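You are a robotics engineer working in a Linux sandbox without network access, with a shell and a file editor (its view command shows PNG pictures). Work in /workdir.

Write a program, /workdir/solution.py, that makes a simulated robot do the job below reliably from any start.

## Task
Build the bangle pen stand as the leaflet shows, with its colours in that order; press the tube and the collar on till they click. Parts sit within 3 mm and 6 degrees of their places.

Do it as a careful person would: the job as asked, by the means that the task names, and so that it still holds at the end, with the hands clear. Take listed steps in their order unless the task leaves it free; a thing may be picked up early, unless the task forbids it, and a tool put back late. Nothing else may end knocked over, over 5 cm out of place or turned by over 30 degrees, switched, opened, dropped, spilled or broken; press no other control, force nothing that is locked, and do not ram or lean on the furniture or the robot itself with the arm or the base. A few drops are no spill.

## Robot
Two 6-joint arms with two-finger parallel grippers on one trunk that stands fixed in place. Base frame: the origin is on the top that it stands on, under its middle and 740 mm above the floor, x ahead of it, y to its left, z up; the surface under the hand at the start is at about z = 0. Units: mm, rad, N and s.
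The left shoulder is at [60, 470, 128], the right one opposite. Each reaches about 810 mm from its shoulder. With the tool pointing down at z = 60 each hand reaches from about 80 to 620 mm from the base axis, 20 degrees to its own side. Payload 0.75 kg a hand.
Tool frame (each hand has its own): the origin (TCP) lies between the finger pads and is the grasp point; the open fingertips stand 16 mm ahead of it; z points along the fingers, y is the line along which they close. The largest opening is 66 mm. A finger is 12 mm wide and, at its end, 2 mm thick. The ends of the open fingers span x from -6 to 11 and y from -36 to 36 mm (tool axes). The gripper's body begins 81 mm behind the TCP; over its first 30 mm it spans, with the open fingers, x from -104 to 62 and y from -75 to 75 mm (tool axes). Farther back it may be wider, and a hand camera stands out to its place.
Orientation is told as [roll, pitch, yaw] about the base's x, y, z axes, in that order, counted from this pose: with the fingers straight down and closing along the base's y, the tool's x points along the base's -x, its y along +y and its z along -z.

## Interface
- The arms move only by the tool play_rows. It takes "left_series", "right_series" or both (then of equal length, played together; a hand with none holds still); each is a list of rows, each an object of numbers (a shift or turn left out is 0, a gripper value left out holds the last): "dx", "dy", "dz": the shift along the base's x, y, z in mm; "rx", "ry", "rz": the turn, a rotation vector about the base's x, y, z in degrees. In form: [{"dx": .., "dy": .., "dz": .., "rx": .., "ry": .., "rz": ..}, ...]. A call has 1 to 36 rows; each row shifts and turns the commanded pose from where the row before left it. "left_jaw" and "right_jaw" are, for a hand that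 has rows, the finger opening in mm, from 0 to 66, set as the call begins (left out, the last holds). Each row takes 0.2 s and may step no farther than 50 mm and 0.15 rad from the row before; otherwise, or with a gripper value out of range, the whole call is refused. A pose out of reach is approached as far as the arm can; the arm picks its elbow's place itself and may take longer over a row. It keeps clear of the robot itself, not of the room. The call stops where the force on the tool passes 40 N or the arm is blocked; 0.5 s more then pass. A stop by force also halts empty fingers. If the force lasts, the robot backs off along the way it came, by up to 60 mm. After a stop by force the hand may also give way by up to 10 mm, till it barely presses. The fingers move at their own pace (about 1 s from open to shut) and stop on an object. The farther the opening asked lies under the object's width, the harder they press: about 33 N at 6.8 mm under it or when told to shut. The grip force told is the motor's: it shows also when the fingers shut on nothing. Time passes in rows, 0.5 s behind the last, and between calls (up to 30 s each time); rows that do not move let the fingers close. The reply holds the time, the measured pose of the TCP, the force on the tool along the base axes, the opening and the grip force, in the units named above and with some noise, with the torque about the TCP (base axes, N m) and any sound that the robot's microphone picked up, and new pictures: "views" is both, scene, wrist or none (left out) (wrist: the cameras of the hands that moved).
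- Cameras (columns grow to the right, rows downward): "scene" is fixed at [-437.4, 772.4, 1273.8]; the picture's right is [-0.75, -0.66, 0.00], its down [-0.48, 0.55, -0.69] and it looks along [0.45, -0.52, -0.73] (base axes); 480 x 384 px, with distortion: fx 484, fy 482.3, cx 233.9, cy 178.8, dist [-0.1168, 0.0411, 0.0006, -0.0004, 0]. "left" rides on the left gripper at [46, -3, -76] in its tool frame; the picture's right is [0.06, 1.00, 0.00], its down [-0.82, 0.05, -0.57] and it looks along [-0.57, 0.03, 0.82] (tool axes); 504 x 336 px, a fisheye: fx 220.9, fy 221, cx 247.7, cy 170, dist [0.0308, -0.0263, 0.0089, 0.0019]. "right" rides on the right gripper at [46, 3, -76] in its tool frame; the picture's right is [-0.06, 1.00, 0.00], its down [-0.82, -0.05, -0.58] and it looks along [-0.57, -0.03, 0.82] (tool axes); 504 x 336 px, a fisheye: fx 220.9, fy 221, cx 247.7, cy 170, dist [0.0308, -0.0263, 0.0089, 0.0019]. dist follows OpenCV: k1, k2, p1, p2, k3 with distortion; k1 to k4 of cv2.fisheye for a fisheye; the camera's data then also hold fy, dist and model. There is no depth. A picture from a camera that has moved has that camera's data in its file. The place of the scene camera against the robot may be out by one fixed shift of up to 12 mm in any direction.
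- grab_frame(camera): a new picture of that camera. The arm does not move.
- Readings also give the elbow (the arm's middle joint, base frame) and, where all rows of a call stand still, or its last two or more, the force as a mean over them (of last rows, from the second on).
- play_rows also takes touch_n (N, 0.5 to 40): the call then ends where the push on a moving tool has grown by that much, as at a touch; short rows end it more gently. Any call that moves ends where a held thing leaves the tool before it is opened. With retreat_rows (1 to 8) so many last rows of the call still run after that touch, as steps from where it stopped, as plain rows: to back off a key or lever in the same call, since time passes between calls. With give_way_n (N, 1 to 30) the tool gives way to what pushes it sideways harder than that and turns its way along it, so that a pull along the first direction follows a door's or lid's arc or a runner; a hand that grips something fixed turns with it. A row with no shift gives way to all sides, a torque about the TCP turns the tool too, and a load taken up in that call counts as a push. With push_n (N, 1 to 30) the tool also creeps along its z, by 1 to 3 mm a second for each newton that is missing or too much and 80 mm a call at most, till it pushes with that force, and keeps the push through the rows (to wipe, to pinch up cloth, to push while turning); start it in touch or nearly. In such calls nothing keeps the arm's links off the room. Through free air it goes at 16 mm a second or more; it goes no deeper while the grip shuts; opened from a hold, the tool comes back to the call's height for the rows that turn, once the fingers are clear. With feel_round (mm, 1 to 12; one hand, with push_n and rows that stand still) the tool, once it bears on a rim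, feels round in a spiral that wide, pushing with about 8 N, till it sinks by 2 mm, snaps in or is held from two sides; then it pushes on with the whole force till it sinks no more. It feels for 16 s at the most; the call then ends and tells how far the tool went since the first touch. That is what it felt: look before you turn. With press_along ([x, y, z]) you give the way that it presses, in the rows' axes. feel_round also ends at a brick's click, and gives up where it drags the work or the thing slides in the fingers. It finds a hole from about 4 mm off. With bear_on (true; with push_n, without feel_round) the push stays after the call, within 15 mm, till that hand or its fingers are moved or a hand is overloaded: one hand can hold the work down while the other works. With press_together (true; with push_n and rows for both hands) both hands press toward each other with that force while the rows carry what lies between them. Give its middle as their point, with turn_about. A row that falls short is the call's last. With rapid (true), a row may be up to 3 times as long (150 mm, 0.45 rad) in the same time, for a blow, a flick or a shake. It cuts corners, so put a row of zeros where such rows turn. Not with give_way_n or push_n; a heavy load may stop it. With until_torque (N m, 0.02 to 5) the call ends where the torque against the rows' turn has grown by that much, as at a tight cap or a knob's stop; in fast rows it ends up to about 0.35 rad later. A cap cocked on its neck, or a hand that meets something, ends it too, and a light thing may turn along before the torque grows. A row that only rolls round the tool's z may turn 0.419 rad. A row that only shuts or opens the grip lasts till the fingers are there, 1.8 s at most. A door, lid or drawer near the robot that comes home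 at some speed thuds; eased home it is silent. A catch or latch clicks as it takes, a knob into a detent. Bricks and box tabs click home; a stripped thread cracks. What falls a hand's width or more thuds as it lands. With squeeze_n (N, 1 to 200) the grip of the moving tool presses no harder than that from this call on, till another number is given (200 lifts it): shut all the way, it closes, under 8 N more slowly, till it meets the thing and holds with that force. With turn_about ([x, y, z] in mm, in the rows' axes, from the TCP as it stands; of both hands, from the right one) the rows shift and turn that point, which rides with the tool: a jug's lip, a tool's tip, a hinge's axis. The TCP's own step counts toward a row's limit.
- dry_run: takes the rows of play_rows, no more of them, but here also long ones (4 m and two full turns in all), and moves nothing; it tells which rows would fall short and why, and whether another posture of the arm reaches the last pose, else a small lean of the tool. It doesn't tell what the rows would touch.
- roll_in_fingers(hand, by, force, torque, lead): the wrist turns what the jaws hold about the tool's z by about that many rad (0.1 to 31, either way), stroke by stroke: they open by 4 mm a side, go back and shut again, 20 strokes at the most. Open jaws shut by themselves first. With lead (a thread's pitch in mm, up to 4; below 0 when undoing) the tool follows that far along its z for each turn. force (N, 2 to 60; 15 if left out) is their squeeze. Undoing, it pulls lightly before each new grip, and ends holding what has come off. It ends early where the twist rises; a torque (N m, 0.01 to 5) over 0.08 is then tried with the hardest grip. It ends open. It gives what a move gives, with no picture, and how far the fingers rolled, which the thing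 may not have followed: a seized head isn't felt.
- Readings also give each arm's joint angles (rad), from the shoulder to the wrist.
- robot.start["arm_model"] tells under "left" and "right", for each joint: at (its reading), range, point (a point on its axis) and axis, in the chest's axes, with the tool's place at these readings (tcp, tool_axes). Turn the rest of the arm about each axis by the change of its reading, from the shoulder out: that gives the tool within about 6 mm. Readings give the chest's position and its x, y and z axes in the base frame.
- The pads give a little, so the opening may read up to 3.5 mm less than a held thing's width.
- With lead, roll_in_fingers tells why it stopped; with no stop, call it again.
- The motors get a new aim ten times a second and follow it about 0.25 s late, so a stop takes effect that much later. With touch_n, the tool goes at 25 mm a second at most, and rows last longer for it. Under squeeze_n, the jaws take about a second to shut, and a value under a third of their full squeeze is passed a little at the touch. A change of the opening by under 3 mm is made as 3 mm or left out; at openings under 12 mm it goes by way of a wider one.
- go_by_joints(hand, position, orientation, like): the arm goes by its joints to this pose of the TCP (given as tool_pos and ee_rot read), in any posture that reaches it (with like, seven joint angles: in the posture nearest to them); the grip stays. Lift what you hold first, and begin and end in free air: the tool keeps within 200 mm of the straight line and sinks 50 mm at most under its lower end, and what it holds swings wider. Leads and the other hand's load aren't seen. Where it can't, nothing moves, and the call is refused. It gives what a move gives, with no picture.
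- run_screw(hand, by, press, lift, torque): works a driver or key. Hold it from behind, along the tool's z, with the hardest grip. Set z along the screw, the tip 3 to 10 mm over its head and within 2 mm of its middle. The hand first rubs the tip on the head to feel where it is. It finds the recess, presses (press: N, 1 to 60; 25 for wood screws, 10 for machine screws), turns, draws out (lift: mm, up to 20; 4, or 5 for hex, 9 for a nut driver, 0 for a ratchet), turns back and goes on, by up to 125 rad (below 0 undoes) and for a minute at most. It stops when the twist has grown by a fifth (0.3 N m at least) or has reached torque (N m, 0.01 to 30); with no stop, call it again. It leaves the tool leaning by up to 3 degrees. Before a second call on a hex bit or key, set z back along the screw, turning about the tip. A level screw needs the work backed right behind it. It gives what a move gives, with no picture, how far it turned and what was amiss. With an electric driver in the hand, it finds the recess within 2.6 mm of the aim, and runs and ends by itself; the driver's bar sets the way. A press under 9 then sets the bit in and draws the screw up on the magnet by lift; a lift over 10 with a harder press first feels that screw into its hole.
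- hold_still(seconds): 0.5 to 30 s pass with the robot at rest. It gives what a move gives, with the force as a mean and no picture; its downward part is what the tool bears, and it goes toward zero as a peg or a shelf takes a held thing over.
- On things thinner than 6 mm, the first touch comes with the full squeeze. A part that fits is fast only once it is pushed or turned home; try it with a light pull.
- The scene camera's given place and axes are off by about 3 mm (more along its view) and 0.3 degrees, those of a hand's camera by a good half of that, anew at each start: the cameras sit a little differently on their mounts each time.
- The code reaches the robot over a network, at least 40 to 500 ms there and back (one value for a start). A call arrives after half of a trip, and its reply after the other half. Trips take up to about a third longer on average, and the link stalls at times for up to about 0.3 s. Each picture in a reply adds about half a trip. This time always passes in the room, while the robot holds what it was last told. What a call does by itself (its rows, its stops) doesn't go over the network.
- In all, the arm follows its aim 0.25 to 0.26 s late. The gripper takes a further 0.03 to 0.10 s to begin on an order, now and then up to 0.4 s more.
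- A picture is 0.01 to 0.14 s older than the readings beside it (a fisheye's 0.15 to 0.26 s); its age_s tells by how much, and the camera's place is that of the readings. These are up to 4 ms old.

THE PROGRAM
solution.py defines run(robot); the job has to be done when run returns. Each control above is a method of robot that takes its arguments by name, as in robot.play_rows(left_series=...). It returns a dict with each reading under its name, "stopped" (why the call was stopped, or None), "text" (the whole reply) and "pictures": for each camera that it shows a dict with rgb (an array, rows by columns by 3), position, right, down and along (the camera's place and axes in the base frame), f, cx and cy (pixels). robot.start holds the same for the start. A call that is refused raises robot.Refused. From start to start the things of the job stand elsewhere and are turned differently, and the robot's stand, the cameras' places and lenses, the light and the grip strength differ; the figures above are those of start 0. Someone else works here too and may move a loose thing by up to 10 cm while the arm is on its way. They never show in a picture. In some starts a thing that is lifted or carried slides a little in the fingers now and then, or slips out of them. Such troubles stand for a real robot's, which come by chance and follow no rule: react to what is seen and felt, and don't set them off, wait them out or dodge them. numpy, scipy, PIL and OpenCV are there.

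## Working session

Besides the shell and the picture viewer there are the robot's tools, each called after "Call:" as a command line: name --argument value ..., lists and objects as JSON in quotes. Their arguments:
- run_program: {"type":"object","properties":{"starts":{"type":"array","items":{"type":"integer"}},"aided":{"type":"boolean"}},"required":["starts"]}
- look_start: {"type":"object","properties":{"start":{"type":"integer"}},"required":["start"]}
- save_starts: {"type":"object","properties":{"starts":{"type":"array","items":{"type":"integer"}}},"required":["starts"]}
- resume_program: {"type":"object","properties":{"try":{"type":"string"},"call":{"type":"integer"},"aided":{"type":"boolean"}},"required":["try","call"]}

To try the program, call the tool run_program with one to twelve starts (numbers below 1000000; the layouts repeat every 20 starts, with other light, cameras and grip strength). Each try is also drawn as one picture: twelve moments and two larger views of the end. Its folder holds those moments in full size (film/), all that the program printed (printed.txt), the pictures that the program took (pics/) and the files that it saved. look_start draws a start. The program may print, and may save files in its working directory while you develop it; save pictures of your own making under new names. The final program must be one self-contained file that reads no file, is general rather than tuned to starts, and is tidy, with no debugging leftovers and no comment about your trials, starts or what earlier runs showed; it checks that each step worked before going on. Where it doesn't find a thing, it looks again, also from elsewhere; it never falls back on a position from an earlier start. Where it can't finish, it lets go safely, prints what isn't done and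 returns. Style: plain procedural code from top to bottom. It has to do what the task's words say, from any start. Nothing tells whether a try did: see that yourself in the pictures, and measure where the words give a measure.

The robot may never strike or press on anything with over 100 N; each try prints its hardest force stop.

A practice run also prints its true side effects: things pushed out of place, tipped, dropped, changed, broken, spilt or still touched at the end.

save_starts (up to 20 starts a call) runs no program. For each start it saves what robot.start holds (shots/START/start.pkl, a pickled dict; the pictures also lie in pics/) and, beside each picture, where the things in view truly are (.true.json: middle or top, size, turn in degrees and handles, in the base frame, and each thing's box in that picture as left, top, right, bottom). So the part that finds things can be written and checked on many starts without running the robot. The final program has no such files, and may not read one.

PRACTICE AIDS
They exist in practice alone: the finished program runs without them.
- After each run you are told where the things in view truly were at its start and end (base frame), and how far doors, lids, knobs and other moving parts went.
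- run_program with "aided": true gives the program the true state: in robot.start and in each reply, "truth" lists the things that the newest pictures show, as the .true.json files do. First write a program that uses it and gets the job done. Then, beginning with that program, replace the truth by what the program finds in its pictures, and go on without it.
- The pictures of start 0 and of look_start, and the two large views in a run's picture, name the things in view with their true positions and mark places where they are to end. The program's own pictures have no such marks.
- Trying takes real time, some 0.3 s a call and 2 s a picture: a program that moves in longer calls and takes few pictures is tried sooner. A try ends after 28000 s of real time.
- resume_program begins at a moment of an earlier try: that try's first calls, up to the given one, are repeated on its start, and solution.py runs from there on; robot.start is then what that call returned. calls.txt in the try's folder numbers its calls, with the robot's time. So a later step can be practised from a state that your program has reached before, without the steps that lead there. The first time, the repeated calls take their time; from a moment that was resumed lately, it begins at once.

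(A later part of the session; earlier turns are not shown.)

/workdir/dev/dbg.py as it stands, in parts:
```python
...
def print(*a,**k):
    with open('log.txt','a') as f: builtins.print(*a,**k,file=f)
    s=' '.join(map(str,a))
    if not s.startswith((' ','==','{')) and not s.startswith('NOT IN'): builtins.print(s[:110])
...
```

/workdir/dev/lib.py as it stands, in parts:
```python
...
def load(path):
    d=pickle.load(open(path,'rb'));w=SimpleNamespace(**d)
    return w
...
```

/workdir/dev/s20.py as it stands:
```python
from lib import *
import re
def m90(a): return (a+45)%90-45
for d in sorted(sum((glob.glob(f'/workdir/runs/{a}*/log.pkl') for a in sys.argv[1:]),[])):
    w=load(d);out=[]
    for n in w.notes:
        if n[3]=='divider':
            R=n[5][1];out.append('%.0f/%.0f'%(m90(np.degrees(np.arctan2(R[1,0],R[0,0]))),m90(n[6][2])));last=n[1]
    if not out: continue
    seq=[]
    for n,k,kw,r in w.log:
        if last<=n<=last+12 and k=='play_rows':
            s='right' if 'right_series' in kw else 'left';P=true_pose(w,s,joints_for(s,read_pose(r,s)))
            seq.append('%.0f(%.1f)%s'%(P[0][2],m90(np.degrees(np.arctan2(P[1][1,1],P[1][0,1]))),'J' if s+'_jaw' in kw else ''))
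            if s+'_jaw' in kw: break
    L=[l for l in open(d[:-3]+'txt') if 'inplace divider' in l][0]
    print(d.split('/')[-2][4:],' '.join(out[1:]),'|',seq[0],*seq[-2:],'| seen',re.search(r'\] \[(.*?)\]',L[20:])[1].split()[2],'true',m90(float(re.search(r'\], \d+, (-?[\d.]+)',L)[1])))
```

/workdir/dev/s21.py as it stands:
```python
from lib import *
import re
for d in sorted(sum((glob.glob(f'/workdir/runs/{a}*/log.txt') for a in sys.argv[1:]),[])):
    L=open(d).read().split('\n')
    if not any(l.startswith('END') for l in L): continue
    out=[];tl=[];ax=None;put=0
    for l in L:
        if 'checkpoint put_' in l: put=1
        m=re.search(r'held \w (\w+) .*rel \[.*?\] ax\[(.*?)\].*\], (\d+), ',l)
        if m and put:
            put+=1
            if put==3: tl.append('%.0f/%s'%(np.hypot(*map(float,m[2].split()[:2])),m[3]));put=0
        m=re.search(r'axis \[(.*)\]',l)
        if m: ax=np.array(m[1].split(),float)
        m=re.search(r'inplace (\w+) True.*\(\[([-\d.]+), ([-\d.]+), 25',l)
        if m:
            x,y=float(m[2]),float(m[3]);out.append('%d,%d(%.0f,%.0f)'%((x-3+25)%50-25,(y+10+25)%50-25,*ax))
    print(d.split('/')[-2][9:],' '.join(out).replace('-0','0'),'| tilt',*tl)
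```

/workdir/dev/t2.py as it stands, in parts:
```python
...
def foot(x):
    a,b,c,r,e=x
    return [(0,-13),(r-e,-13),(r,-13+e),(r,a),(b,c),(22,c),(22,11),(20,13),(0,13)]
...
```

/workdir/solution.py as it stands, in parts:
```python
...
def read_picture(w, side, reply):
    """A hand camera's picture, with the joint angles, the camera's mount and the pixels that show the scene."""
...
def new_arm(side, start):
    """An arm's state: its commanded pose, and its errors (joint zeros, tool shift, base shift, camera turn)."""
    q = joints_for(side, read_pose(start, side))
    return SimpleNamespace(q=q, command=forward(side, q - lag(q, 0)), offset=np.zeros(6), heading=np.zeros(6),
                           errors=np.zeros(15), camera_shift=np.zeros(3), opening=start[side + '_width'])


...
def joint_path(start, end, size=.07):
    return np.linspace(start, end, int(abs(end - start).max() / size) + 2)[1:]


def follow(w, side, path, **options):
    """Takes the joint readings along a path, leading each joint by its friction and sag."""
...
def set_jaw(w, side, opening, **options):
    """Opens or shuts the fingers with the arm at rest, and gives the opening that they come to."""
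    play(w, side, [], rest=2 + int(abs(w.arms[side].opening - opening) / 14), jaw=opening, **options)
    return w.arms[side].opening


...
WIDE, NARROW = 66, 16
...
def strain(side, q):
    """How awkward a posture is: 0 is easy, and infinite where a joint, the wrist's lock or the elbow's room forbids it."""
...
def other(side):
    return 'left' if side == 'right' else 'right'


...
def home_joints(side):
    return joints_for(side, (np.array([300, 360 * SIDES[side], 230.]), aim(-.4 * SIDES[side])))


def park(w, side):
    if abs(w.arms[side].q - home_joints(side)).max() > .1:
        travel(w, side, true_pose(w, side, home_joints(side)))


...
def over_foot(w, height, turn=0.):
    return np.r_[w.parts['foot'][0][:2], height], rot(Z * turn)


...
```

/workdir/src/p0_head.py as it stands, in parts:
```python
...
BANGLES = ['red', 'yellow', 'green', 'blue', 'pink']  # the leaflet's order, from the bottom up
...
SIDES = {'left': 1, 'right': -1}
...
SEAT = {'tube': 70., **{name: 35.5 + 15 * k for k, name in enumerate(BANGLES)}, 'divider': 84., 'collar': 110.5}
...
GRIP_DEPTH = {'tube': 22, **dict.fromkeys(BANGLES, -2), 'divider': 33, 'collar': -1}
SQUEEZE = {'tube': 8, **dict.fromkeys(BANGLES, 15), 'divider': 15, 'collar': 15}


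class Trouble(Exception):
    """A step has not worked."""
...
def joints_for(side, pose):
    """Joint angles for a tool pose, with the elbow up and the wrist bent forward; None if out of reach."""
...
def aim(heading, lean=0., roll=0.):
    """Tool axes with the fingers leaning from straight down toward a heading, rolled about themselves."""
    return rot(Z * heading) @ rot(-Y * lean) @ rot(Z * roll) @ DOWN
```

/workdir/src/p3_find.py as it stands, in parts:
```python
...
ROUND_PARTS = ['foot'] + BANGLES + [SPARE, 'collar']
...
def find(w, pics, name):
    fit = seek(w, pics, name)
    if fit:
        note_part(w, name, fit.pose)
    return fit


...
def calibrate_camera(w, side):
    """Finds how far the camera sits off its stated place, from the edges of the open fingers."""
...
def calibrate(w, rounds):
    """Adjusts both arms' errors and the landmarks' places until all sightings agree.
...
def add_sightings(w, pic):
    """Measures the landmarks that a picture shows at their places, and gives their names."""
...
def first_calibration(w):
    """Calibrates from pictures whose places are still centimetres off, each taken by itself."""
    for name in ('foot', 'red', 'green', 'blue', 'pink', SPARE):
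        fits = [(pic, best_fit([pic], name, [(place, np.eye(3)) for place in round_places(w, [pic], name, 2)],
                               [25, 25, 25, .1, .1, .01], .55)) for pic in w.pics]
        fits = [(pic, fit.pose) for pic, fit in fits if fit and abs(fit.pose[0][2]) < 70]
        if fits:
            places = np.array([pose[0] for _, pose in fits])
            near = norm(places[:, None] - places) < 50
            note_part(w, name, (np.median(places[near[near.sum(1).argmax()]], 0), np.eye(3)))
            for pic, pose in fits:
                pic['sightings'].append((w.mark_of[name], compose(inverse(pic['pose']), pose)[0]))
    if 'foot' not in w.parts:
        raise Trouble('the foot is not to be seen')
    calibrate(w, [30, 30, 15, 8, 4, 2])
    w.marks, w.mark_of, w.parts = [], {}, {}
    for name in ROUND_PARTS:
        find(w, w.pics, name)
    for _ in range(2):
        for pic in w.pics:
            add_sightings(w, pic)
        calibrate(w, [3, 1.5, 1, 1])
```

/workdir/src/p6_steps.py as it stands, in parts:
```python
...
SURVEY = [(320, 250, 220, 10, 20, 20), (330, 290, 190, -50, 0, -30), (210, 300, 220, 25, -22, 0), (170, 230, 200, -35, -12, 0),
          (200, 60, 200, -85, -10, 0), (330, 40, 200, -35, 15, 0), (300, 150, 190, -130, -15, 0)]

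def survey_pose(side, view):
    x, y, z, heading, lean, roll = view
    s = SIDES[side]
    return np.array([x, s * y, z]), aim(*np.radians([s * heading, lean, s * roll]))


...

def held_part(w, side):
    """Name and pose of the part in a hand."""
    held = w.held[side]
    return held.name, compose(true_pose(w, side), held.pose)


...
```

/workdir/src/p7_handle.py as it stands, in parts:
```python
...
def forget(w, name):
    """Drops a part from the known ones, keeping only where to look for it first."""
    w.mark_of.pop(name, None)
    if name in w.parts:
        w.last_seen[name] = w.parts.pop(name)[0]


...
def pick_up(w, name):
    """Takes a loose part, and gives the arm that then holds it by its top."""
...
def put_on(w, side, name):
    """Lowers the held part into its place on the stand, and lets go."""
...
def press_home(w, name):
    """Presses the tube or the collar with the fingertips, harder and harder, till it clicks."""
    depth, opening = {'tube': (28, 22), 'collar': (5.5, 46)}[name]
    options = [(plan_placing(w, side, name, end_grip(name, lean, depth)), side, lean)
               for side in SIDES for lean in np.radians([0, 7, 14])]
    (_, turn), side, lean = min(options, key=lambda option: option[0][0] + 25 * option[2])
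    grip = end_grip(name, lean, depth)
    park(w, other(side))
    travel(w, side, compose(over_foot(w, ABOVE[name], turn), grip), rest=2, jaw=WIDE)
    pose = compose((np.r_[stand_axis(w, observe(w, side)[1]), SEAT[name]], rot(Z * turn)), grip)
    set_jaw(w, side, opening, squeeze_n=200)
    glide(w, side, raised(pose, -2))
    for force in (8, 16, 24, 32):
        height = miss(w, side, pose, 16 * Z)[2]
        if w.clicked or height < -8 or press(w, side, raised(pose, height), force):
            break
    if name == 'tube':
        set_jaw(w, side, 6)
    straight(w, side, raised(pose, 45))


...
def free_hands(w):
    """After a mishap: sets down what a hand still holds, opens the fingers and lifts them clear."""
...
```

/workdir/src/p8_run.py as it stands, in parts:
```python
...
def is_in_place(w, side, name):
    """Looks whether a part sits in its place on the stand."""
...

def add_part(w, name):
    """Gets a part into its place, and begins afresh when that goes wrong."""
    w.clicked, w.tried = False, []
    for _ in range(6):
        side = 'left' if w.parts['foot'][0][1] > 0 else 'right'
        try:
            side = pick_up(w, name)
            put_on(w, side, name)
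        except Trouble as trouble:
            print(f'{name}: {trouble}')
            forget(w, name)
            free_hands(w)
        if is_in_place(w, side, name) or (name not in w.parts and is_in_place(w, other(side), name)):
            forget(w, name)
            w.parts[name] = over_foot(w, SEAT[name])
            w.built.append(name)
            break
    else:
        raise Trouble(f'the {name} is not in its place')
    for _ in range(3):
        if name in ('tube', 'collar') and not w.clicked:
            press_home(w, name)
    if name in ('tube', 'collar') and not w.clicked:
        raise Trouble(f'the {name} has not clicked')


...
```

```bash
cd /workdir && cat dev/dbg.py dev/sm.py dev/res.sh; python3 dev/sm.py 028; python3 dev/s20.py 028; python3 dev/s21.py 028
```

```text
# ======== dev only
import pickle,time,os,traceback
np.set_printoptions(precision=1,suppress=True,linewidth=200)
import builtins
def print(*a,**k):
    with open('log.txt','a') as f: builtins.print(*a,**k,file=f)
    s=' '.join(map(str,a))
    if not s.startswith((' ','==','{')) and not s.startswith('NOT IN'): builtins.print(s[:110])
class Spy:
    def __init__(s,robot,n=0): s.r=robot;s.n=n;s.start=robot.start;s.Refused=robot.Refused;s.log=[];s.truth={}
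    def __getattr__(s,k):
        def f(**kw):
            r=getattr(s.r,k)(**kw);s.n+=1
            s.log.append((s.n,k,kw,{a:b for a,b in r.items() if a!='pictures'}))
            for t in r.get('truth') or []: s.truth[t['name']]=t
            extra=[l for l in r['text'].split('\n') if not l.startswith(('every row','left_','right_','clock','chest','left joints','right joints','truth','stops so far'))]
            if r['stopped'] or extra: print(f'   !![{s.n}]',' / '.join(extra)[:300])
            return r
        return f
def slim(p): return {k:(v.astype(np.uint8) if k=='rgb' else v) for k,v in p.items() if k not in('maps','plan','saturation','hue','free')}
def checkpoint(w,tag):
    d={k:v for k,v in vars(w).items() if k not in('robot','reply')}
    d['pics']=[{k:v for k,v in slim(p).items() if k!='rgb'} for p in w.pics];d['n']=w.robot.n
    pickle.dump(d,open(f'ck_{tag}.pkl','wb'));print('== checkpoint',tag,'call',w.robot.n,'t',w.reply['clock'])
def restore(robot,path):
    d=pickle.load(open(path,'rb'));w=SimpleNamespace(**d);w.robot=Spy(robot,d['n']);w.reply=robot.start
    w.tried=[]
    for a in w.arms.values():
        if not hasattr(a,'offset'): a.offset=np.zeros(6)
    return w
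def dump(w):
    pickle.dump(dict(log=w.robot.log,pics=PICS,arms=w.arms,parts=w.parts,notes=NOTES),open('log.pkl','wb'))
NOTES=[];PICS=[]
def draw(pic,items,scale=2):
    im=cv2.resize(np.ascontiguousarray(pic['rgb'][:,:,::-1].astype(np.uint8)),None,fx=scale,fy=scale,interpolation=cv2.INTER_CUBIC)
    for name,pose in items:
        sh=SHAPES[name] if isinstance(name,str) else name
        P=outline(sh,compose(inverse(pose),pic['pose'])[0])[0]
        for u in pixels(pic,P@pose[1].T+pose[0]): cv2.circle(im,tuple(np.round(((u+.5)*scale-.5)*16).astype(int)),12,(0,255,0),-1,cv2.LINE_AA,4)
    return im[::-1,::-1].copy()
def show(w,tag,pic,*items): cv2.imwrite(f'v{w.robot.n:03d}_{tag}.jpg',draw(pic,items))
def fmt(pose): return f'{pose[0]} {np.degrees(rotvec(pose[1]))}'
def tilt(pose): return f'{pose[0]} ax{pose[1][:,2]*57.3}'
def status(w,side,tag=''):
    r=w.reply;print(f'   {tag} [{w.robot.n}] tcp',true_pose(w,side)[0],'lag',(read_pose(r,side)[0]-w.arms[side].command[0]),'F',r[side+'_wrist_force'],'w',r[side+'_width'],r[side+'_grip_force'])
def truth(w,name):
    for k,t in w.robot.truth.items():
        if name in k and 'thin' not in k: return t['centre'],t['tilt'],t['yaw'],t['foot_top_z']
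def wrap(fn,before=None,after=None):
    f=globals()[fn]
    def g(*a,**k):
        if before: before(*a,**k)
        try: r=f(*a,**k)
        except Trouble as e:
            if not getattr(e,'told',0): print('   XX',fn,e);e.told=1
            raise
        if after: after(r,*a,**k)
        return r
    globals()[fn]=g
LAST={}
def _fit(r,pics,name,*a,**k):
    if name not in LAST or r.match>LAST[name].match: LAST[name]=r
wrap('fit_part',after=_fit)
wrap('hand_over',lambda w,s:print('  handover',s))
def _held(r,w,side):
    n,P=held_part(w,side);f=LAST.get(n);foot=np.r_[w.parts['foot'][0][:2],0]
    print(f'  [{w.robot.n}] held',side[0],n,tilt(w.held[side].pose),'m%.2f v%.2f'%(f.match,f.view),'| rel',tilt((P[0]-foot,P[1])),'w',w.arms[side].opening,truth(w,n) or '')
    NOTES.append(('held',w.robot.n,len(w.pics)-1,n,w.held[side].pose,P,truth(w,n),truth(w,'foot')))
    show(w,'held_'+n,w.pics[-1],(n,P),('foot',w.parts['foot']))
wrap('measure_held',lambda w,s:LAST.clear(),_held)
def _refit(r,w,pic,name):
    if TARGET[0]==name:
        print(f'  [{w.robot.n}] refit',name,r and (tilt(r.pose),r.pose[0]-w.parts[name][0],round(float(r.match),2),round(float(r.view),2)),truth(w,name) or '')
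        show(w,'see_'+name,pic,(name,r.pose if r else w.parts[name]))
wrap('refit',after=_refit)
TARGET=[None]
def _pick(w,name): TARGET[0]=name;checkpoint(w,name)
wrap('add_part',_pick)
wrap('put_on',lambda w,s,n:checkpoint(w,'put_'+n))
wrap('press_home',lambda w,n:checkpoint(w,'press_'+n))
wrap('reach_for',lambda w,s,n,g:print('  reach',s,n,'lean %.0f'%np.degrees(angle(g[1][:,2],-Z))))
wrap('close_on',None,lambda r,w,s,n,*p:status(w,s,'closed'))
wrap('glide',None,lambda r,w,s,p,point=16*Z,**k:print(f'   [{w.robot.n}] glide {r:.1f}',miss(w,s,p,point)))
wrap('press',None,lambda r,w,s,p,F,**k:status(w,s,f'press {F}'))
wrap('stand_axis',None,lambda r,w,s:print('   axis',r-w.parts['foot'][0][:2]))
def _note(w,name,pose):
    if name in w.parts and len(w.pics)>16 and norm(w.parts[name][0]-pose[0])>4: print('   MOVED',name,w.parts[name][0],pose[0],truth(w,name) or '')
wrap('note_part',_note)
wrap('search',lambda w,n,p:print('  SEARCH',n,p),lambda r,w,n,p:print('  SEARCH found',w.robot.n,tilt(w.parts[n]),truth(w,n) or ''))
def _inplace(r,w,side,name):
    f=LAST.get(name);foot=np.r_[w.parts['foot'][0][:2],0];pic=w.pics[-1]
    if name in BANGLES:
        out='%.2f'%seen_at(pic, colour_map(pic, name), facing(pic, over_foot(w,SEAT[name]), 28, (1, 4, 7), .2)).mean()
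        print(f'  [{w.robot.n}] inplace',name,r,out,truth(w,name) or '',truth(w,'foot') or '');show(w,'check_'+name,pic,(name,over_foot(w,SEAT[name])))
    else:
        print(f'  [{w.robot.n}] inplace',name,r,fmt((f.pose[0]-foot,f.pose[1])),'m%.2f v%.2f'%(f.match,f.view),truth(w,name) or '',truth(w,'foot') or '');show(w,'check_'+name,pic,(name,f.pose))
    if not r: print('NOT IN PLACE',name,w.robot.n)
wrap('is_in_place',None,_inplace)
wrap('stand_axis',lambda w,s:[LAST.pop(k) for k in list(LAST) if k not in [h.name for h in w.held.values()]])
wrap('observe',None,lambda r,w,s:PICS.append(dict(slim(r[0]),n=w.robot.n)))
W=[]
wrap('survey',lambda w:(W.append(w),setattr(w,'robot',Spy(w.robot))),lambda r,w:(PICS.extend(map(slim,w.pics)),print({n:p[0] for n,p in w.parts.items()})))
_run=run
def run(robot):
    try: _run(robot)
    finally: dump(W[0]);print('END calls',W[0].robot.n,'t',W[0].reply['clock'],'built',len(W[0].built),'MB',__import__('resource').getrusage(0).ru_maxrss//1024,'cpu',int(time.process_time()))
import sys,glob,re
for run in sorted(glob.glob(f'/workdir/runs/{sys.argv[1]}*')):
    L=open(run+'/log.txt').read().split('\n');print('##',run.split('/')[-1],[l for l in L if l.startswith('END')])
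    out=[]
    for l in L:
        m=re.search(r'checkpoint (\w+) call (\d+)',l)
        if m and '_' not in m[1]: out.append(f'\n  {m[1][:3]}@{m[2]}')
        m=re.search(r'reach (\w)\w+ \w+ lean (\d+)',l)
        if m: out.append(m[1]+m[2])
        m=re.search(r' held .*? m([\d.]+) ',l)
        if m: out.append(m[1][1:] if m[1][0]=='0' else '1')
        m=re.search(r'inplace \w+ (\w)\w+ (.*)',l)
        if m: out.append('IN:'+m[1]+' '+re.sub(r'\.0\b|, \[[^\]]*\]\)|\(|,','',m[2]))
        m=re.search(r'press (\d+) ',l)
        if m and 'tcp' in l: out.append('P'+m[1])
        if 'heard' in l: out.append(l.split('heard:')[1].strip().upper())
        elif '!![' in l: out.append('!!'+l[5:70])
        if 'XX' in l or 'MOVED' in l or 'SEARCH f' in l: out.append('{'+l.strip()[:110]+'}')
    s=' '.join(out)
    print(s if len(sys.argv)>2 else '\n'.join(l[:400] for l in s.split('\n') if re.search(r'\{|!!|IN:F|THUD',l) or l.count(' .')>(9 if 'tub' in l else 5)))
#!/bin/bash
# res.sh RUN TAG : builds solution.py that continues from a checkpoint (TAG = part name)
cd /workdir
R=$(ls -d runs/$1* | head -1)
cat src/p*.py dev/dbg.py > solution.py
cat >> solution.py <<F
def run(robot):
    w=restore(robot,'/workdir/$R/ck_$2.pkl')
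    try:
        for name in ['tube']+BANGLES+['divider','collar']:
            if name not in w.built:
                add_part(w,name)
                if '$3'=='one': break
        for side in SIDES: park(w,side)
    finally: dump(w);print('END calls',w.robot.n,'t',w.reply['clock'],'built',len(w.built))
F
grep "checkpoint $2 " $R/log.txt; echo $R
## 028_start127 ['END calls 354 t 717.3 built 9 MB 301 cpu 48']

## 028_start128 ['END calls 350 t 665.7 built 9 MB 301 cpu 50']

## 028_start129 ['END calls 346 t 650.2 built 9 MB 300 cpu 49']
  gre@150 r0 .79 .63 .65 .69 .67 .54 IN:T 0.95 [253 40 66] 0 127 [252 40 25] 0 -89 
## 028_start130 ['END calls 362 t 681.5 built 9 MB 301 cpu 37']

## 028_start131 ['END calls 344 t 683.5 built 9 MB 300 cpu 45']

## 028_start132 ['END calls 344 t 647.6 built 9 MB 300 cpu 55']

start127 2/1 0/0 -0/0 | 200(0.3) 134(0.1) 134(0.1)J | seen -3.1 true -1.0
start128 -0/0 0/0 -0/0 | 196(-0.5) 134(-0.5) 134(-0.5)J | seen 0.6 true 0.0
start129 -1/0 -1/0 -1/0 | 195(-0.6) 132(-0.2) 132(-0.3)J | seen 0.3 true -1.0
start130 0/0 0/1 0/0 | 191(-0.2) 133(-0.6) 133(-0.6)J | seen -1.7 true 1.0
start131 1/0 1/0 1/1 | 194(0.5) 130(0.0) 133(0.2) | seen -3.1 true 0.0
start132 0/0 0/0 0/0 | 199(1.2) 135(1.0) 135(1.0)J | seen 6.1 true 2.0
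127 0,0(0,0) 0,0(0,0) 0,0(0,0) 0,0(0,1) 0,0(1,1) 0,0(1,0) 0,0(1,0) 0,0(0,0) | tilt 0/0 1/1 1/0 1/1 0/0 1/0 1/1 2/2
128 0,0(0,0) 0,0(0,0) -1,0(-1,0) -1,0(-1,0) -1,0(-1,-1) -1,0(-1,0) -1,0(-1,0) -1,0(-1,0) | tilt 1/1 0/1 2/1 1/1 0/1 1/1 0/1 1/0
129 0,0(0,0) -1,0(-1,0) -1,0(-1,0) -1,0(-1,0) -1,0(-1,-1) -1,0(0,1) -1,0(0,-1) -1,0(0,0) | tilt 0/0 1/1 1/1 3/3 1/2 1/1 1/1 1/1
130 0,0(0,0) 0,-1(0,-1) 1,0(1,0) 1,0(1,0) 0,0(0,0) 0,0(0,0) 0,1(0,1) 0,1(0,1) | tilt 0/0 1/1 1/1 0/0 0/1 0/0 1/1 1/1
131 0,0(0,0) 2,0(1,0) 1,0(2,0) 1,-1(2,0) 1,0(1,0) 1,0(1,0) 0,2(0,1) 0,2(1,1) | tilt 1/1 1/1 1/1 0/1 0/0 0/1 0/0 1/1
132 0,0(0,1) 0,0(0,0) 0,0(0,0) 0,0(0,0) 0,0(0,0) 0,0(0,0) 1,1(1,1) 1,1(1,1) | tilt 0/0 1/1 1/1 0/0 0/0 1/1 1/1 1/1
```

```bash
cd /workdir && ls shots | head -50 && ls shots/0 shots/0/pics && python3 -c "
import json
d=json.load(open('shots/0/pics/000_scene.true.json'))
print(json.dumps(d)[:2500])"; ls runs/028_start127 | head -20; cat runs/028_start127/printed.txt
```

```text
0
1
10
11
12
13
14
15
16
17
18
19
2
3
4
5
6
7
8
9
shots/0:
pics
start.pkl

shots/0/pics:
000_left.json
000_left.png
000_left.true.json
000_right.json
000_right.png
000_right.true.json
000_scene.json
000_scene.png
000_scene.true.json
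{"time_s": 0.0, "things": [{"name": "red silk bangle", "centre": [323.0, 157.0, 20.0], "size": [59.0, 59.0, 15.0], "yaw": -19.0, "tilt": 0, "foot_top_z": [12.0, 27.0], "box": [183, 218, 194, 234]}, {"name": "yellow silk bangle", "centre": [174.0, -173.0, 14.0], "size": [59.0, 59.0, 15.0], "yaw": -24.0, "tilt": 12, "foot_top_z": [-2.0, 29.0], "box": [274, 186, 292, 201]}, {"name": "green silk bangle", "centre": [438.0, -20.0, 20.0], "size": [59.0, 59.0, 15.0], "yaw": 14.0, "tilt": 0, "foot_top_z": [12.0, 27.0], "box": [190, 173, 206, 187]}, {"name": "blue silk bangle", "centre": [177.0, 63.0, 14.0], "size": [59.0, 59.0, 15.0], "yaw": 64.0, "tilt": 13, "foot_top_z": [-2.0, 30.0], "box": [228, 225, 247, 243]}, {"name": "pink silk bangle", "centre": [280.0, -223.0, 20.0], "size": [59.0, 59.0, 15.0], "yaw": -168.0, "tilt": 0, "foot_top_z": [12.0, 27.0], "box": [260, 164, 276, 177]}, {"name": "card divider", "centre": [433.0, 65.0, 58.0], "size": [43.0, 43.0, 92.0], "yaw": -107.0, "tilt": 0, "foot_top_z": [12.0, 104.0], "box": [174, 175, 188, 199]}, {"name": "card tube", "centre": [424.0, 165.0, 37.0], "size": [49.0, 49.0, 84.0], "yaw": 155.0, "tilt": 90, "foot_top_z": [12.0, 61.0], "box": [148, 198, 176, 211]}, {"name": "pearl collar", "centre": [447.0, -120.0, 18.0], "size": [59.0, 59.0, 11.0], "yaw": 36.0, "tilt": 0, "foot_top_z": [12.0, 23.0], "box": [207, 158, 223, 171]}, {"name": "purple silk bangle", "centre": [413.0, 240.0, 20.0], "size": [59.0, 59.0, 15.0], "yaw": -90.0, "tilt": 0, "foot_top_z": [12.0, 27.0]}, {"name": "round foot", "centre": [303.0, 40.0, 25.0], "size": [100.0, 100.0, 26.0], "yaw": -90.0, "tilt": 0, "foot_top_z": [12.0, 38.0], "box": [200, 197, 229, 222]}, {"name": "cream work board", "centre": [343.0, 40.0, 10.0], "size": [560.0, 280.0, 20.0], "yaw":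 -90.0, "tilt": 0, "foot_top_z": [0.0, 20.0], "box": [116, 145, 288, 282]}, {"name": "pen stand leaflet", "centre": [621.0, 24.0, 133.0], "size": [420.0, 193.0, 265.0], "yaw": -86.0, "tilt": 0, "foot_top_z": [0.0, 265.0], "box": [87, 76, 211, 213]}]}
calls.txt
ck_blue.pkl
ck_collar.pkl
ck_divider.pkl
ck_green.pkl
ck_pink.pkl
ck_press_collar.pkl
ck_press_tube.pkl
ck_put_blue.pkl
ck_put_collar.pkl
ck_put_divider.pkl
ck_put_green.pkl
ck_put_pink.pkl
ck_put_red.pkl
ck_put_tube.pkl
ck_put_yellow.pkl
ck_red.pkl
ck_tube.pkl
ck_yellow.pkl
film
END calls 354 t 717.3 built 9 MB 301 cpu 48
```

```bash
cd /workdir && python3 - <<'E'
import json,cv2,numpy as np,glob
from collections import Counter
c=Counter()
ims=[]
for s in range(20):
    d=json.load(open(f'shots/{s}/pics/000_scene.true.json'))
    c[tuple(sorted(t['name'] for t in d['things']))]+=1
    b=[t for t in d['things'] if 'leaflet' in t['name']][0]['box']
    im=cv2.imread(f'shots/{s}/pics/000_scene.png')[max(b[1],0):b[3],max(b[0],0):b[2]]
    ims.append(cv2.resize(im,(380,400),interpolation=cv2.INTER_CUBIC))
for k,v in c.items(): print(v,k)
cv2.imwrite('m.png',np.vstack([np.hstack(ims[i*5:i*5+5]) for i in range(4)]))
E
```

```text
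19 ('blue silk bangle', 'card divider', 'card tube', 'cream work board', 'green silk bangle', 'pearl collar', 'pen stand leaflet', 'pink silk bangle', 'purple silk bangle', 'red silk bangle', 'round foot', 'yellow silk bangle')
1 ('bangle rest', 'blue silk bangle', 'card divider', 'card tube', 'cream work board', 'green silk bangle', 'hanging ring', 'pearl collar', 'pen stand leaflet', 'pink silk bangle', 'red silk bangle', 'round foot', 'thin bangle', 'thin bangle', 'tight pompom', 'yellow silk bangle')
```

View /workdir/m.png

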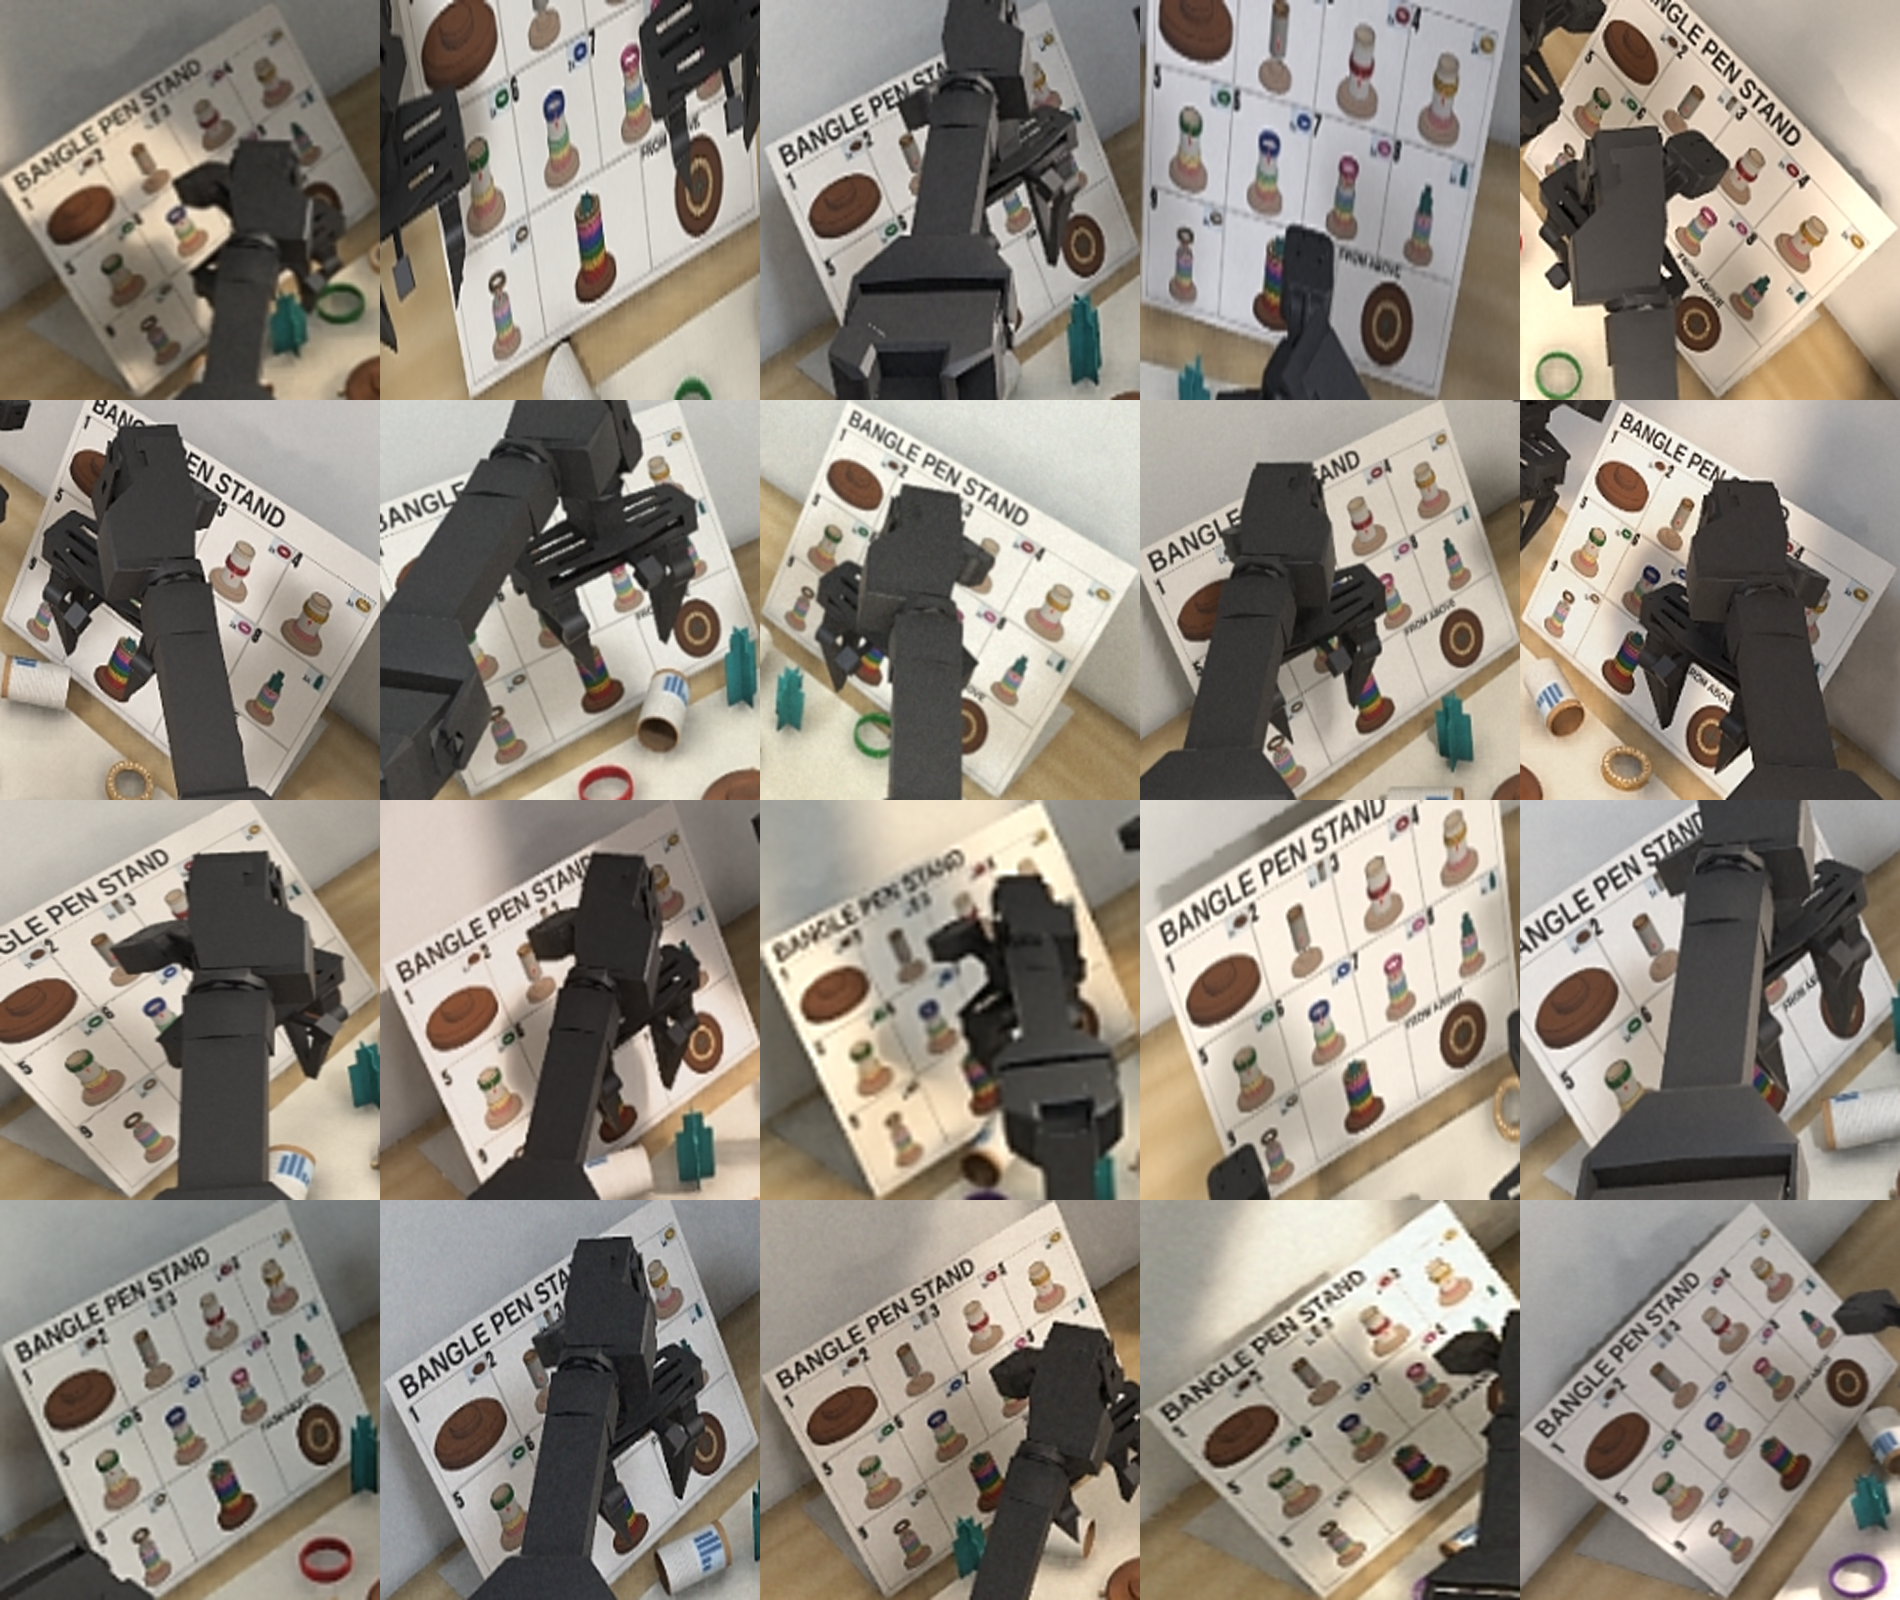

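```bash
cd /workdir && grep -l "thin bangle" shots/*/pics/000_scene.true.json; for r in runs/0{19,20,21,22,23,24,25,26,27,28}_*; do echo $(basename $r) $(grep END $r/log.txt 2>/dev/null); done
```

```text
shots/15/pics/000_scene.true.json
019_start101 END calls 26 t 116.1 built 1
019_start102 END calls 26 t 112.8 built 1
019_start103 END calls 25 t 113.8 built 1
019_start104 END calls 26 t 111.8 built 1
019_start105 END calls 25 t 108.0 built 1
019_start106 END calls 72 t 192.0 built 2
020_start106 END calls 319 t 788.9 built 2
021_start101 END calls 237 t 580.1 built 1
021_start102 END calls 475 t 1053.0 built 7
021_start103 END calls 558 t 1473.9 built 4
021_start106 END calls 328 t 675.1 built 7
022_start113 END calls 325 t 612.7 built 9
023_start114
023_start115
023_start116 END calls 334 t 798.4 built 9
023_start117
023_start118 END calls 311 t 654.9 built 9
023_start119
023_start120 END calls 329 t 771.4 built 9
023_start121 END calls 384 t 951.7 built 9
024_start134 END calls 317 t 754.6 built 9 MB 300 cpu 58
024_start135 END calls 302 t 758.6 built 6 MB 301 cpu 59
024_start137 END calls 330 t 732.6 built 9 MB 301 cpu 66
024_start139 END calls 336 t 663.3 built 9 MB 299 cpu 60
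025_start135
026_start135 END calls 366 t 789.1 built 9
027_start122 END calls 347 t 650.0 built 9 MB 300 cpu 40
027_start123 END calls 340 t 599.6 built 9 MB 301 cpu 46
027_start124 END calls 364 t 697.9 built 9 MB 301 cpu 45
027_start125 END calls 338 t 646.1 built 9 MB 300 cpu 49
027_start126 END calls 336 t 634.6 built 9 MB 300 cpu 43
027_start127 END calls 342 t 708.0 built 9 MB 301 cpu 43
028_start127 END calls 354 t 717.3 built 9 MB 301 cpu 48
028_start128 END calls 350 t 665.7 built 9 MB 301 cpu 50
028_start129 END calls 346 t 650.2 built 9 MB 300 cpu 49
028_start130 END calls 362 t 681.5 built 9 MB 301 cpu 37
028_start131 END calls 344 t 683.5 built 9 MB 300 cpu 45
028_start132 END calls 344 t 647.6 built 9 MB 300 cpu 55
```

```bash
cd /workdir && grep -n -B12 -A22 "XX" runs/027_start124/log.txt | cut -c1-220 | head -70; cat dev/slides.py | head -30
```

```text
65-   [145] glide 0.2 [ 0.5 -0.2  0.2]
66-   [148] glide 1.5 [ 0.3 -0.6  1.5]
67-   axis [-0.3  0.2]
68-  [152] inplace yellow True 0.98 ([203.0, 39.0, 51.0], 0, 60.0, [43.0, 58.0]) ([203.0, 40.0, 25.0], 0, -90.0, [12.0, 38.0])
69-== checkpoint green call 152 t 336.6
70-  reach right green lean 0
71-  [156] refit green ('[274.5 -62.6  18.7] ax[ 4.  -1.7 57.1]', array([-0.1,  0.4, -0.8]), 0.67, 0.99) ([277.0, -62.0, 20.0], 0, -154.0, [12.0, 27.0])
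72-  [158] refit green ('[274.3 -62.7  19.1] ax[-0.  -0.1 57.3]', array([-0.3,  0.3, -0.5]), 0.55, 0.99) ([277.0, -62.0, 20.0], 0, -154.0, [12.0, 27.0])
73-   [162] glide -0.9 [-0.  -0.3 -0.9]
74-   closed [163] tcp [275.4 -63.5  31.1] lag [-1.4 -0.4 -7.1] F [-0.2, -0.9, 5.7] w 57.4 16.0
75-   !![164] stopped in row 6 (right hand): the held thing left the tool; the commanded pose is now the measured one
76-green: the right arm was stopped: stopped in row 6 (right hand): the held thing left the tool; the commanded pose is now the measured one
77:   XX measure_held the green is not in the hand
78-   axis [-0.1 -0.3]
79-  [170] inplace green False 0.00 ([278.0, -62.0, 20.0], 0, -157.0, [12.0, 27.0]) ([203.0, 40.0, 25.0], 0, -90.0, [12.0, 38.0])
80-NOT IN PLACE green 170
81-   axis [0. 0.]
82-  [173] inplace green False 0.00 ([278.0, -62.0, 20.0], 0, -157.0, [12.0, 27.0]) ([203.0, 40.0, 25.0], 0, -90.0, [12.0, 38.0])
83-NOT IN PLACE green 173
84-  reach right green lean 0
85-  [176] refit green ('[276.  -63.3  18.7] ax[-0.   0.1 57.3]', array([ 0.2,  0.1, -0.7]), 0.75, 0.99) ([278.0, -62.0, 20.0], 0, -157.0, [12.0, 27.0])
86-  [178] refit green ('[276.1 -63.2  18.6] ax[-0.1  0.1 57.3]', array([ 0.3,  0.1, -0.9]), 0.7, 0.99) ([278.0, -62.0, 20.0], 0, -157.0, [12.0, 27.0])
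87-   [182] glide 0.3 [-0.2  0.1  0.3]
88-   closed [183] tcp [275.8 -63.2  31.5] lag [0.2 1.3 5.4] F [-1.2, -2.7, 4.2] w 57.8 15.6
89-  [185] held r green [-0.2  0.7 12.2] ax[ -0.1  -0.5 -57.3] m0.78 v0.84 | rel [  77.7 -102.8   73.2] ax[-0.5  0.2 57.3] w 57.8 ([280.0, -62.0, 73.0], 1, -157.0, [65.0, 81.0])
90-== checkpoint put_green call 185 t 400.7
91-  [187] held r green [-0.4 -0.2 12.1] ax[ -0.6  -1.  -57.3] m0.64 v0.87 | rel [  2.7   2.2 139.2] ax[ 0.5 -0.  57.3] w 57.8 ([205.0, 43.0, 139.0], 0, -97.0, [131.0, 146.0])
92-   axis [0.2 0.2]
93-   [189] glide 0.1 [ 0.2 -0.9  0.1]
94-  [190] held r green [-0.3  0.3 12.2] ax[ -0.8  -0.8 -57.3] m0.68 v0.86 | rel [ -0.3  -0.5 129.8] ax[ 0.5  0.1 57.3] w 57.8 ([202.0, 40.0, 129.0], 0, -97.0, [122.0, 137.0])
95-   axis [-0.2  0.1]
96-   [195] glide 0.8 [-0.4 -0.4  0.8]
97-  [196] held r green [-0.3 -0.  12.3] ax[ -0.9  -0.5 -57.3] m0.54 v0.85 | rel [ -0.3  -0.5 110. ] ax[ 0.5  0.2 57.3] w 57.8 ([202.0, 40.0, 109.0], 0, -97.0, [102.0, 117.0])
98-   [200] glide -0.6 [-0.2 -0.1 -0.6]
99-   [202] glide 1.1 [0.3 0.2 1.1]
import sys,glob,re,numpy as np
for run in sorted(sum((glob.glob(f'/workdir/runs/{a}*/log.txt') for a in sys.argv[1:]),[])):
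    last=None;out=[]
    for l in open(run):
        if 'closed' in l: last=None
        m=re.search(r'\[(\d+)\] held (\w) (\w+) \[(.*?)\] ax\[(.*?)\]',l)
        if m:
            p=np.array((m[4]+' '+m[5]).split(),float)
            if last is not None and last[0]==m[2]+m[3]:
                d=p-last[1]
                if np.linalg.norm(d[:3])>3 or np.linalg.norm(d[3:])>6: out.append(f'{m[3]}@{m[1]} {np.linalg.norm(d[:3]):.0f}mm {np.linalg.norm(d[3:]):.0f}deg')
            last=m[2]+m[3],p
    print(run.split('/')[-2],out)
```

```bash
cd /workdir && python3 - <<'E'
import re
p='src/p8_run.py';s=open(p).read()
old=s[s.index("def add_part"):]
new='''def put_in_place(w, name):
    """Takes a part to its place once, and tells whether it is there afterwards."""
    side = 'left' if w.parts['foot'][0][1] > 0 else 'right'
    try:
        side = pick_up(w, name)
        put_on(w, side, name)
    except Trouble as trouble:
        print(f'{name}: {trouble}')
        forget(w, name)
        free_hands(w)
    return is_in_place(w, side, name) or (name not in w.parts and is_in_place(w, other(side), name))


def add_part(w, name):
    """Gets a part into its place, beginning afresh when that goes wrong, and presses it home if it has to click."""
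    w.clicked, w.tried = False, []
    if not any(put_in_place(w, name) for _ in range(6)):
        raise Trouble(f'the {name} is not in its place')
    forget(w, name)
    w.parts[name] = over_foot(w, SEAT[name])
    w.built.append(name)
    if name in PRESS_GRIP:
        for _ in range(4):
            if not w.clicked:
                press_home(w, name)
        if not w.clicked:
            raise Trouble(f'the {name} has not clicked')


def withdraw(w):
    """Lets go of whatever is held, and takes both hands away from the work."""
    try:
        free_hands(w)
        for side in SIDES if 'foot' in w.parts else ():
            park(w, side)
    except (Trouble, w.robot.Refused) as trouble:
        print(f'The hands stay where they are: {trouble}.')
        for side in SIDES:
            set_jaw(w, side, WIDE)


def run(robot):
    w = SimpleNamespace(robot=robot, reply=robot.start, arms={side: new_arm(side, robot.start) for side in SIDES},
                        pics=[], marks=[], mark_of={}, parts={}, last_seen={}, tried=[], held={}, built=['foot'],
                        clicked=False)
    todo = ['tube'] + BANGLES + ['divider', 'collar']
    try:
        survey(w)
        while todo:
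            add_part(w, todo[0])
            todo.pop(0)
        print('The pen stand is built.')
    except (Trouble, robot.Refused) as trouble:
        print(f'Stopped: {trouble}. Not done: {", ".join(todo)}.')
    withdraw(w)
'''
open(p,'w').write(s.replace(old,new))
p='src/p7_handle.py';s=open(p).read()
s=s.replace("""    depth, opening = {'tube': (28, 22), 'collar': (5.5, 46)}[name]
""","""    depth, opening = PRESS_GRIP[name]
""")
open(p,'w').write(s)
p='src/p0_head.py';s=open(p).read()
s=s.replace("""'divider': 15, 'collar': 15}
""","""'divider': 15, 'collar': 15}
# The parts that click: how far above their middle the fingertips are when they press, and at what opening.
PRESS_GRIP = {'tube': (28, 22), 'collar': (5.5, 46)}
""")
open(p,'w').write(s)
p='src/p6_steps.py';s=open(p).read()
old=s[s.index("def survey_pose"):s.index("def held_part")]
new='''def survey_pose(side, view, lift):
    x, y, z, heading, lean, roll = view
    s = SIDES[side]
    return np.array([x, s * y, z + lift]), aim(*np.radians([s * heading, lean, s * roll]))


def survey(w):
    """Looks over the board with both hands, calibrates them and finds the parts. Failing that, it looks from higher up."""
    replies = [(side, w.reply) for side in SIDES]
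    follow(w, 'right', joint_path(w.arms['right'].q, home_joints('right')))
    for lift in (0, 30):
        for side in SIDES:
            for view in SURVEY:
                path = joint_path(w.arms[side].q, joints_for(side, survey_pose(side, view, lift)))
                follow(w, side, path, rest=2, views='wrist')
                replies.append((side, w.reply))
            follow(w, side, joint_path(w.arms[side].q, home_joints(side)))
        w.pics = [read_picture(w, side, reply) for side, reply in replies]
        for side in SIDES:
            calibrate_camera(w, side)
        w.pics = [read_picture(w, side, reply) for side, reply in replies]
        if first_calibration(w):
            find(w, w.pics, 'tube')
            find(w, w.pics, 'divider')
            return
    raise Trouble('the foot is not to be seen')


'''
open(p,'w').write(s.replace(old,new))
p='src/p3_find.py';s=open(p).read()
s=s.replace('''    """Calibrates from pictures whose places are still centimetres off, each taken by itself."""
''','''    """Calibrates from pictures whose places are still centimetres off, and tells whether they show the foot."""
    w.marks, w.mark_of, w.parts = [], {}, {}
''')
s=s.replace('''    if 'foot' not in w.parts:
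        raise Trouble('the foot is not to be seen')
    calibrate(w, [30, 30, 15, 8, 4, 2])
    w.marks, w.mark_of, w.parts = [], {}, {}
    for name in ROUND_PARTS:
        find(w, w.pics, name)
    for _ in range(2):
        for pic in w.pics:
            add_sightings(w, pic)
        calibrate(w, [3, 1.5, 1, 1])''','''    if 'foot' not in w.parts:
        return False
    calibrate(w, [30, 30, 15, 8, 4, 2])
    w.marks, w.mark_of, w.parts = [], {}, {}
    for name in ROUND_PARTS:
        find(w, w.pics, name)
    if 'foot' not in w.parts:
        return False
    for _ in range(2):
        for pic in w.pics:
            add_sightings(w, pic)
        calibrate(w, [3, 1.5, 1, 1])
    return True''')
open(p,'w').write(s)
E
cat src/p*.py dev/dbg.py > solution.py && python3 - <<'E'
import sys;sys.path.insert(0,'/workdir')
import solution as S,numpy as np
for lift in (0,30):
    print([round(S.strain('right',S.joints_for('right',S.survey_pose('right',v,lift))),1) for v in S.SURVEY])
E
python3 -m pyflakes solution.py 2>&1 | head; grep -n "survey_pose" dev/*.py | head
```

```text
[np.float64(1.0), np.float64(0.4), np.float64(0.8), np.float64(0.3), np.float64(0.3), np.float64(0.3), np.float64(0.8)]
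[np.float64(1.0), np.float64(0.4), np.float64(1.0), np.float64(0.3), np.float64(1.5), np.float64(0.3), np.float64(0.9)]
python3.13: No module named pyflakes
```

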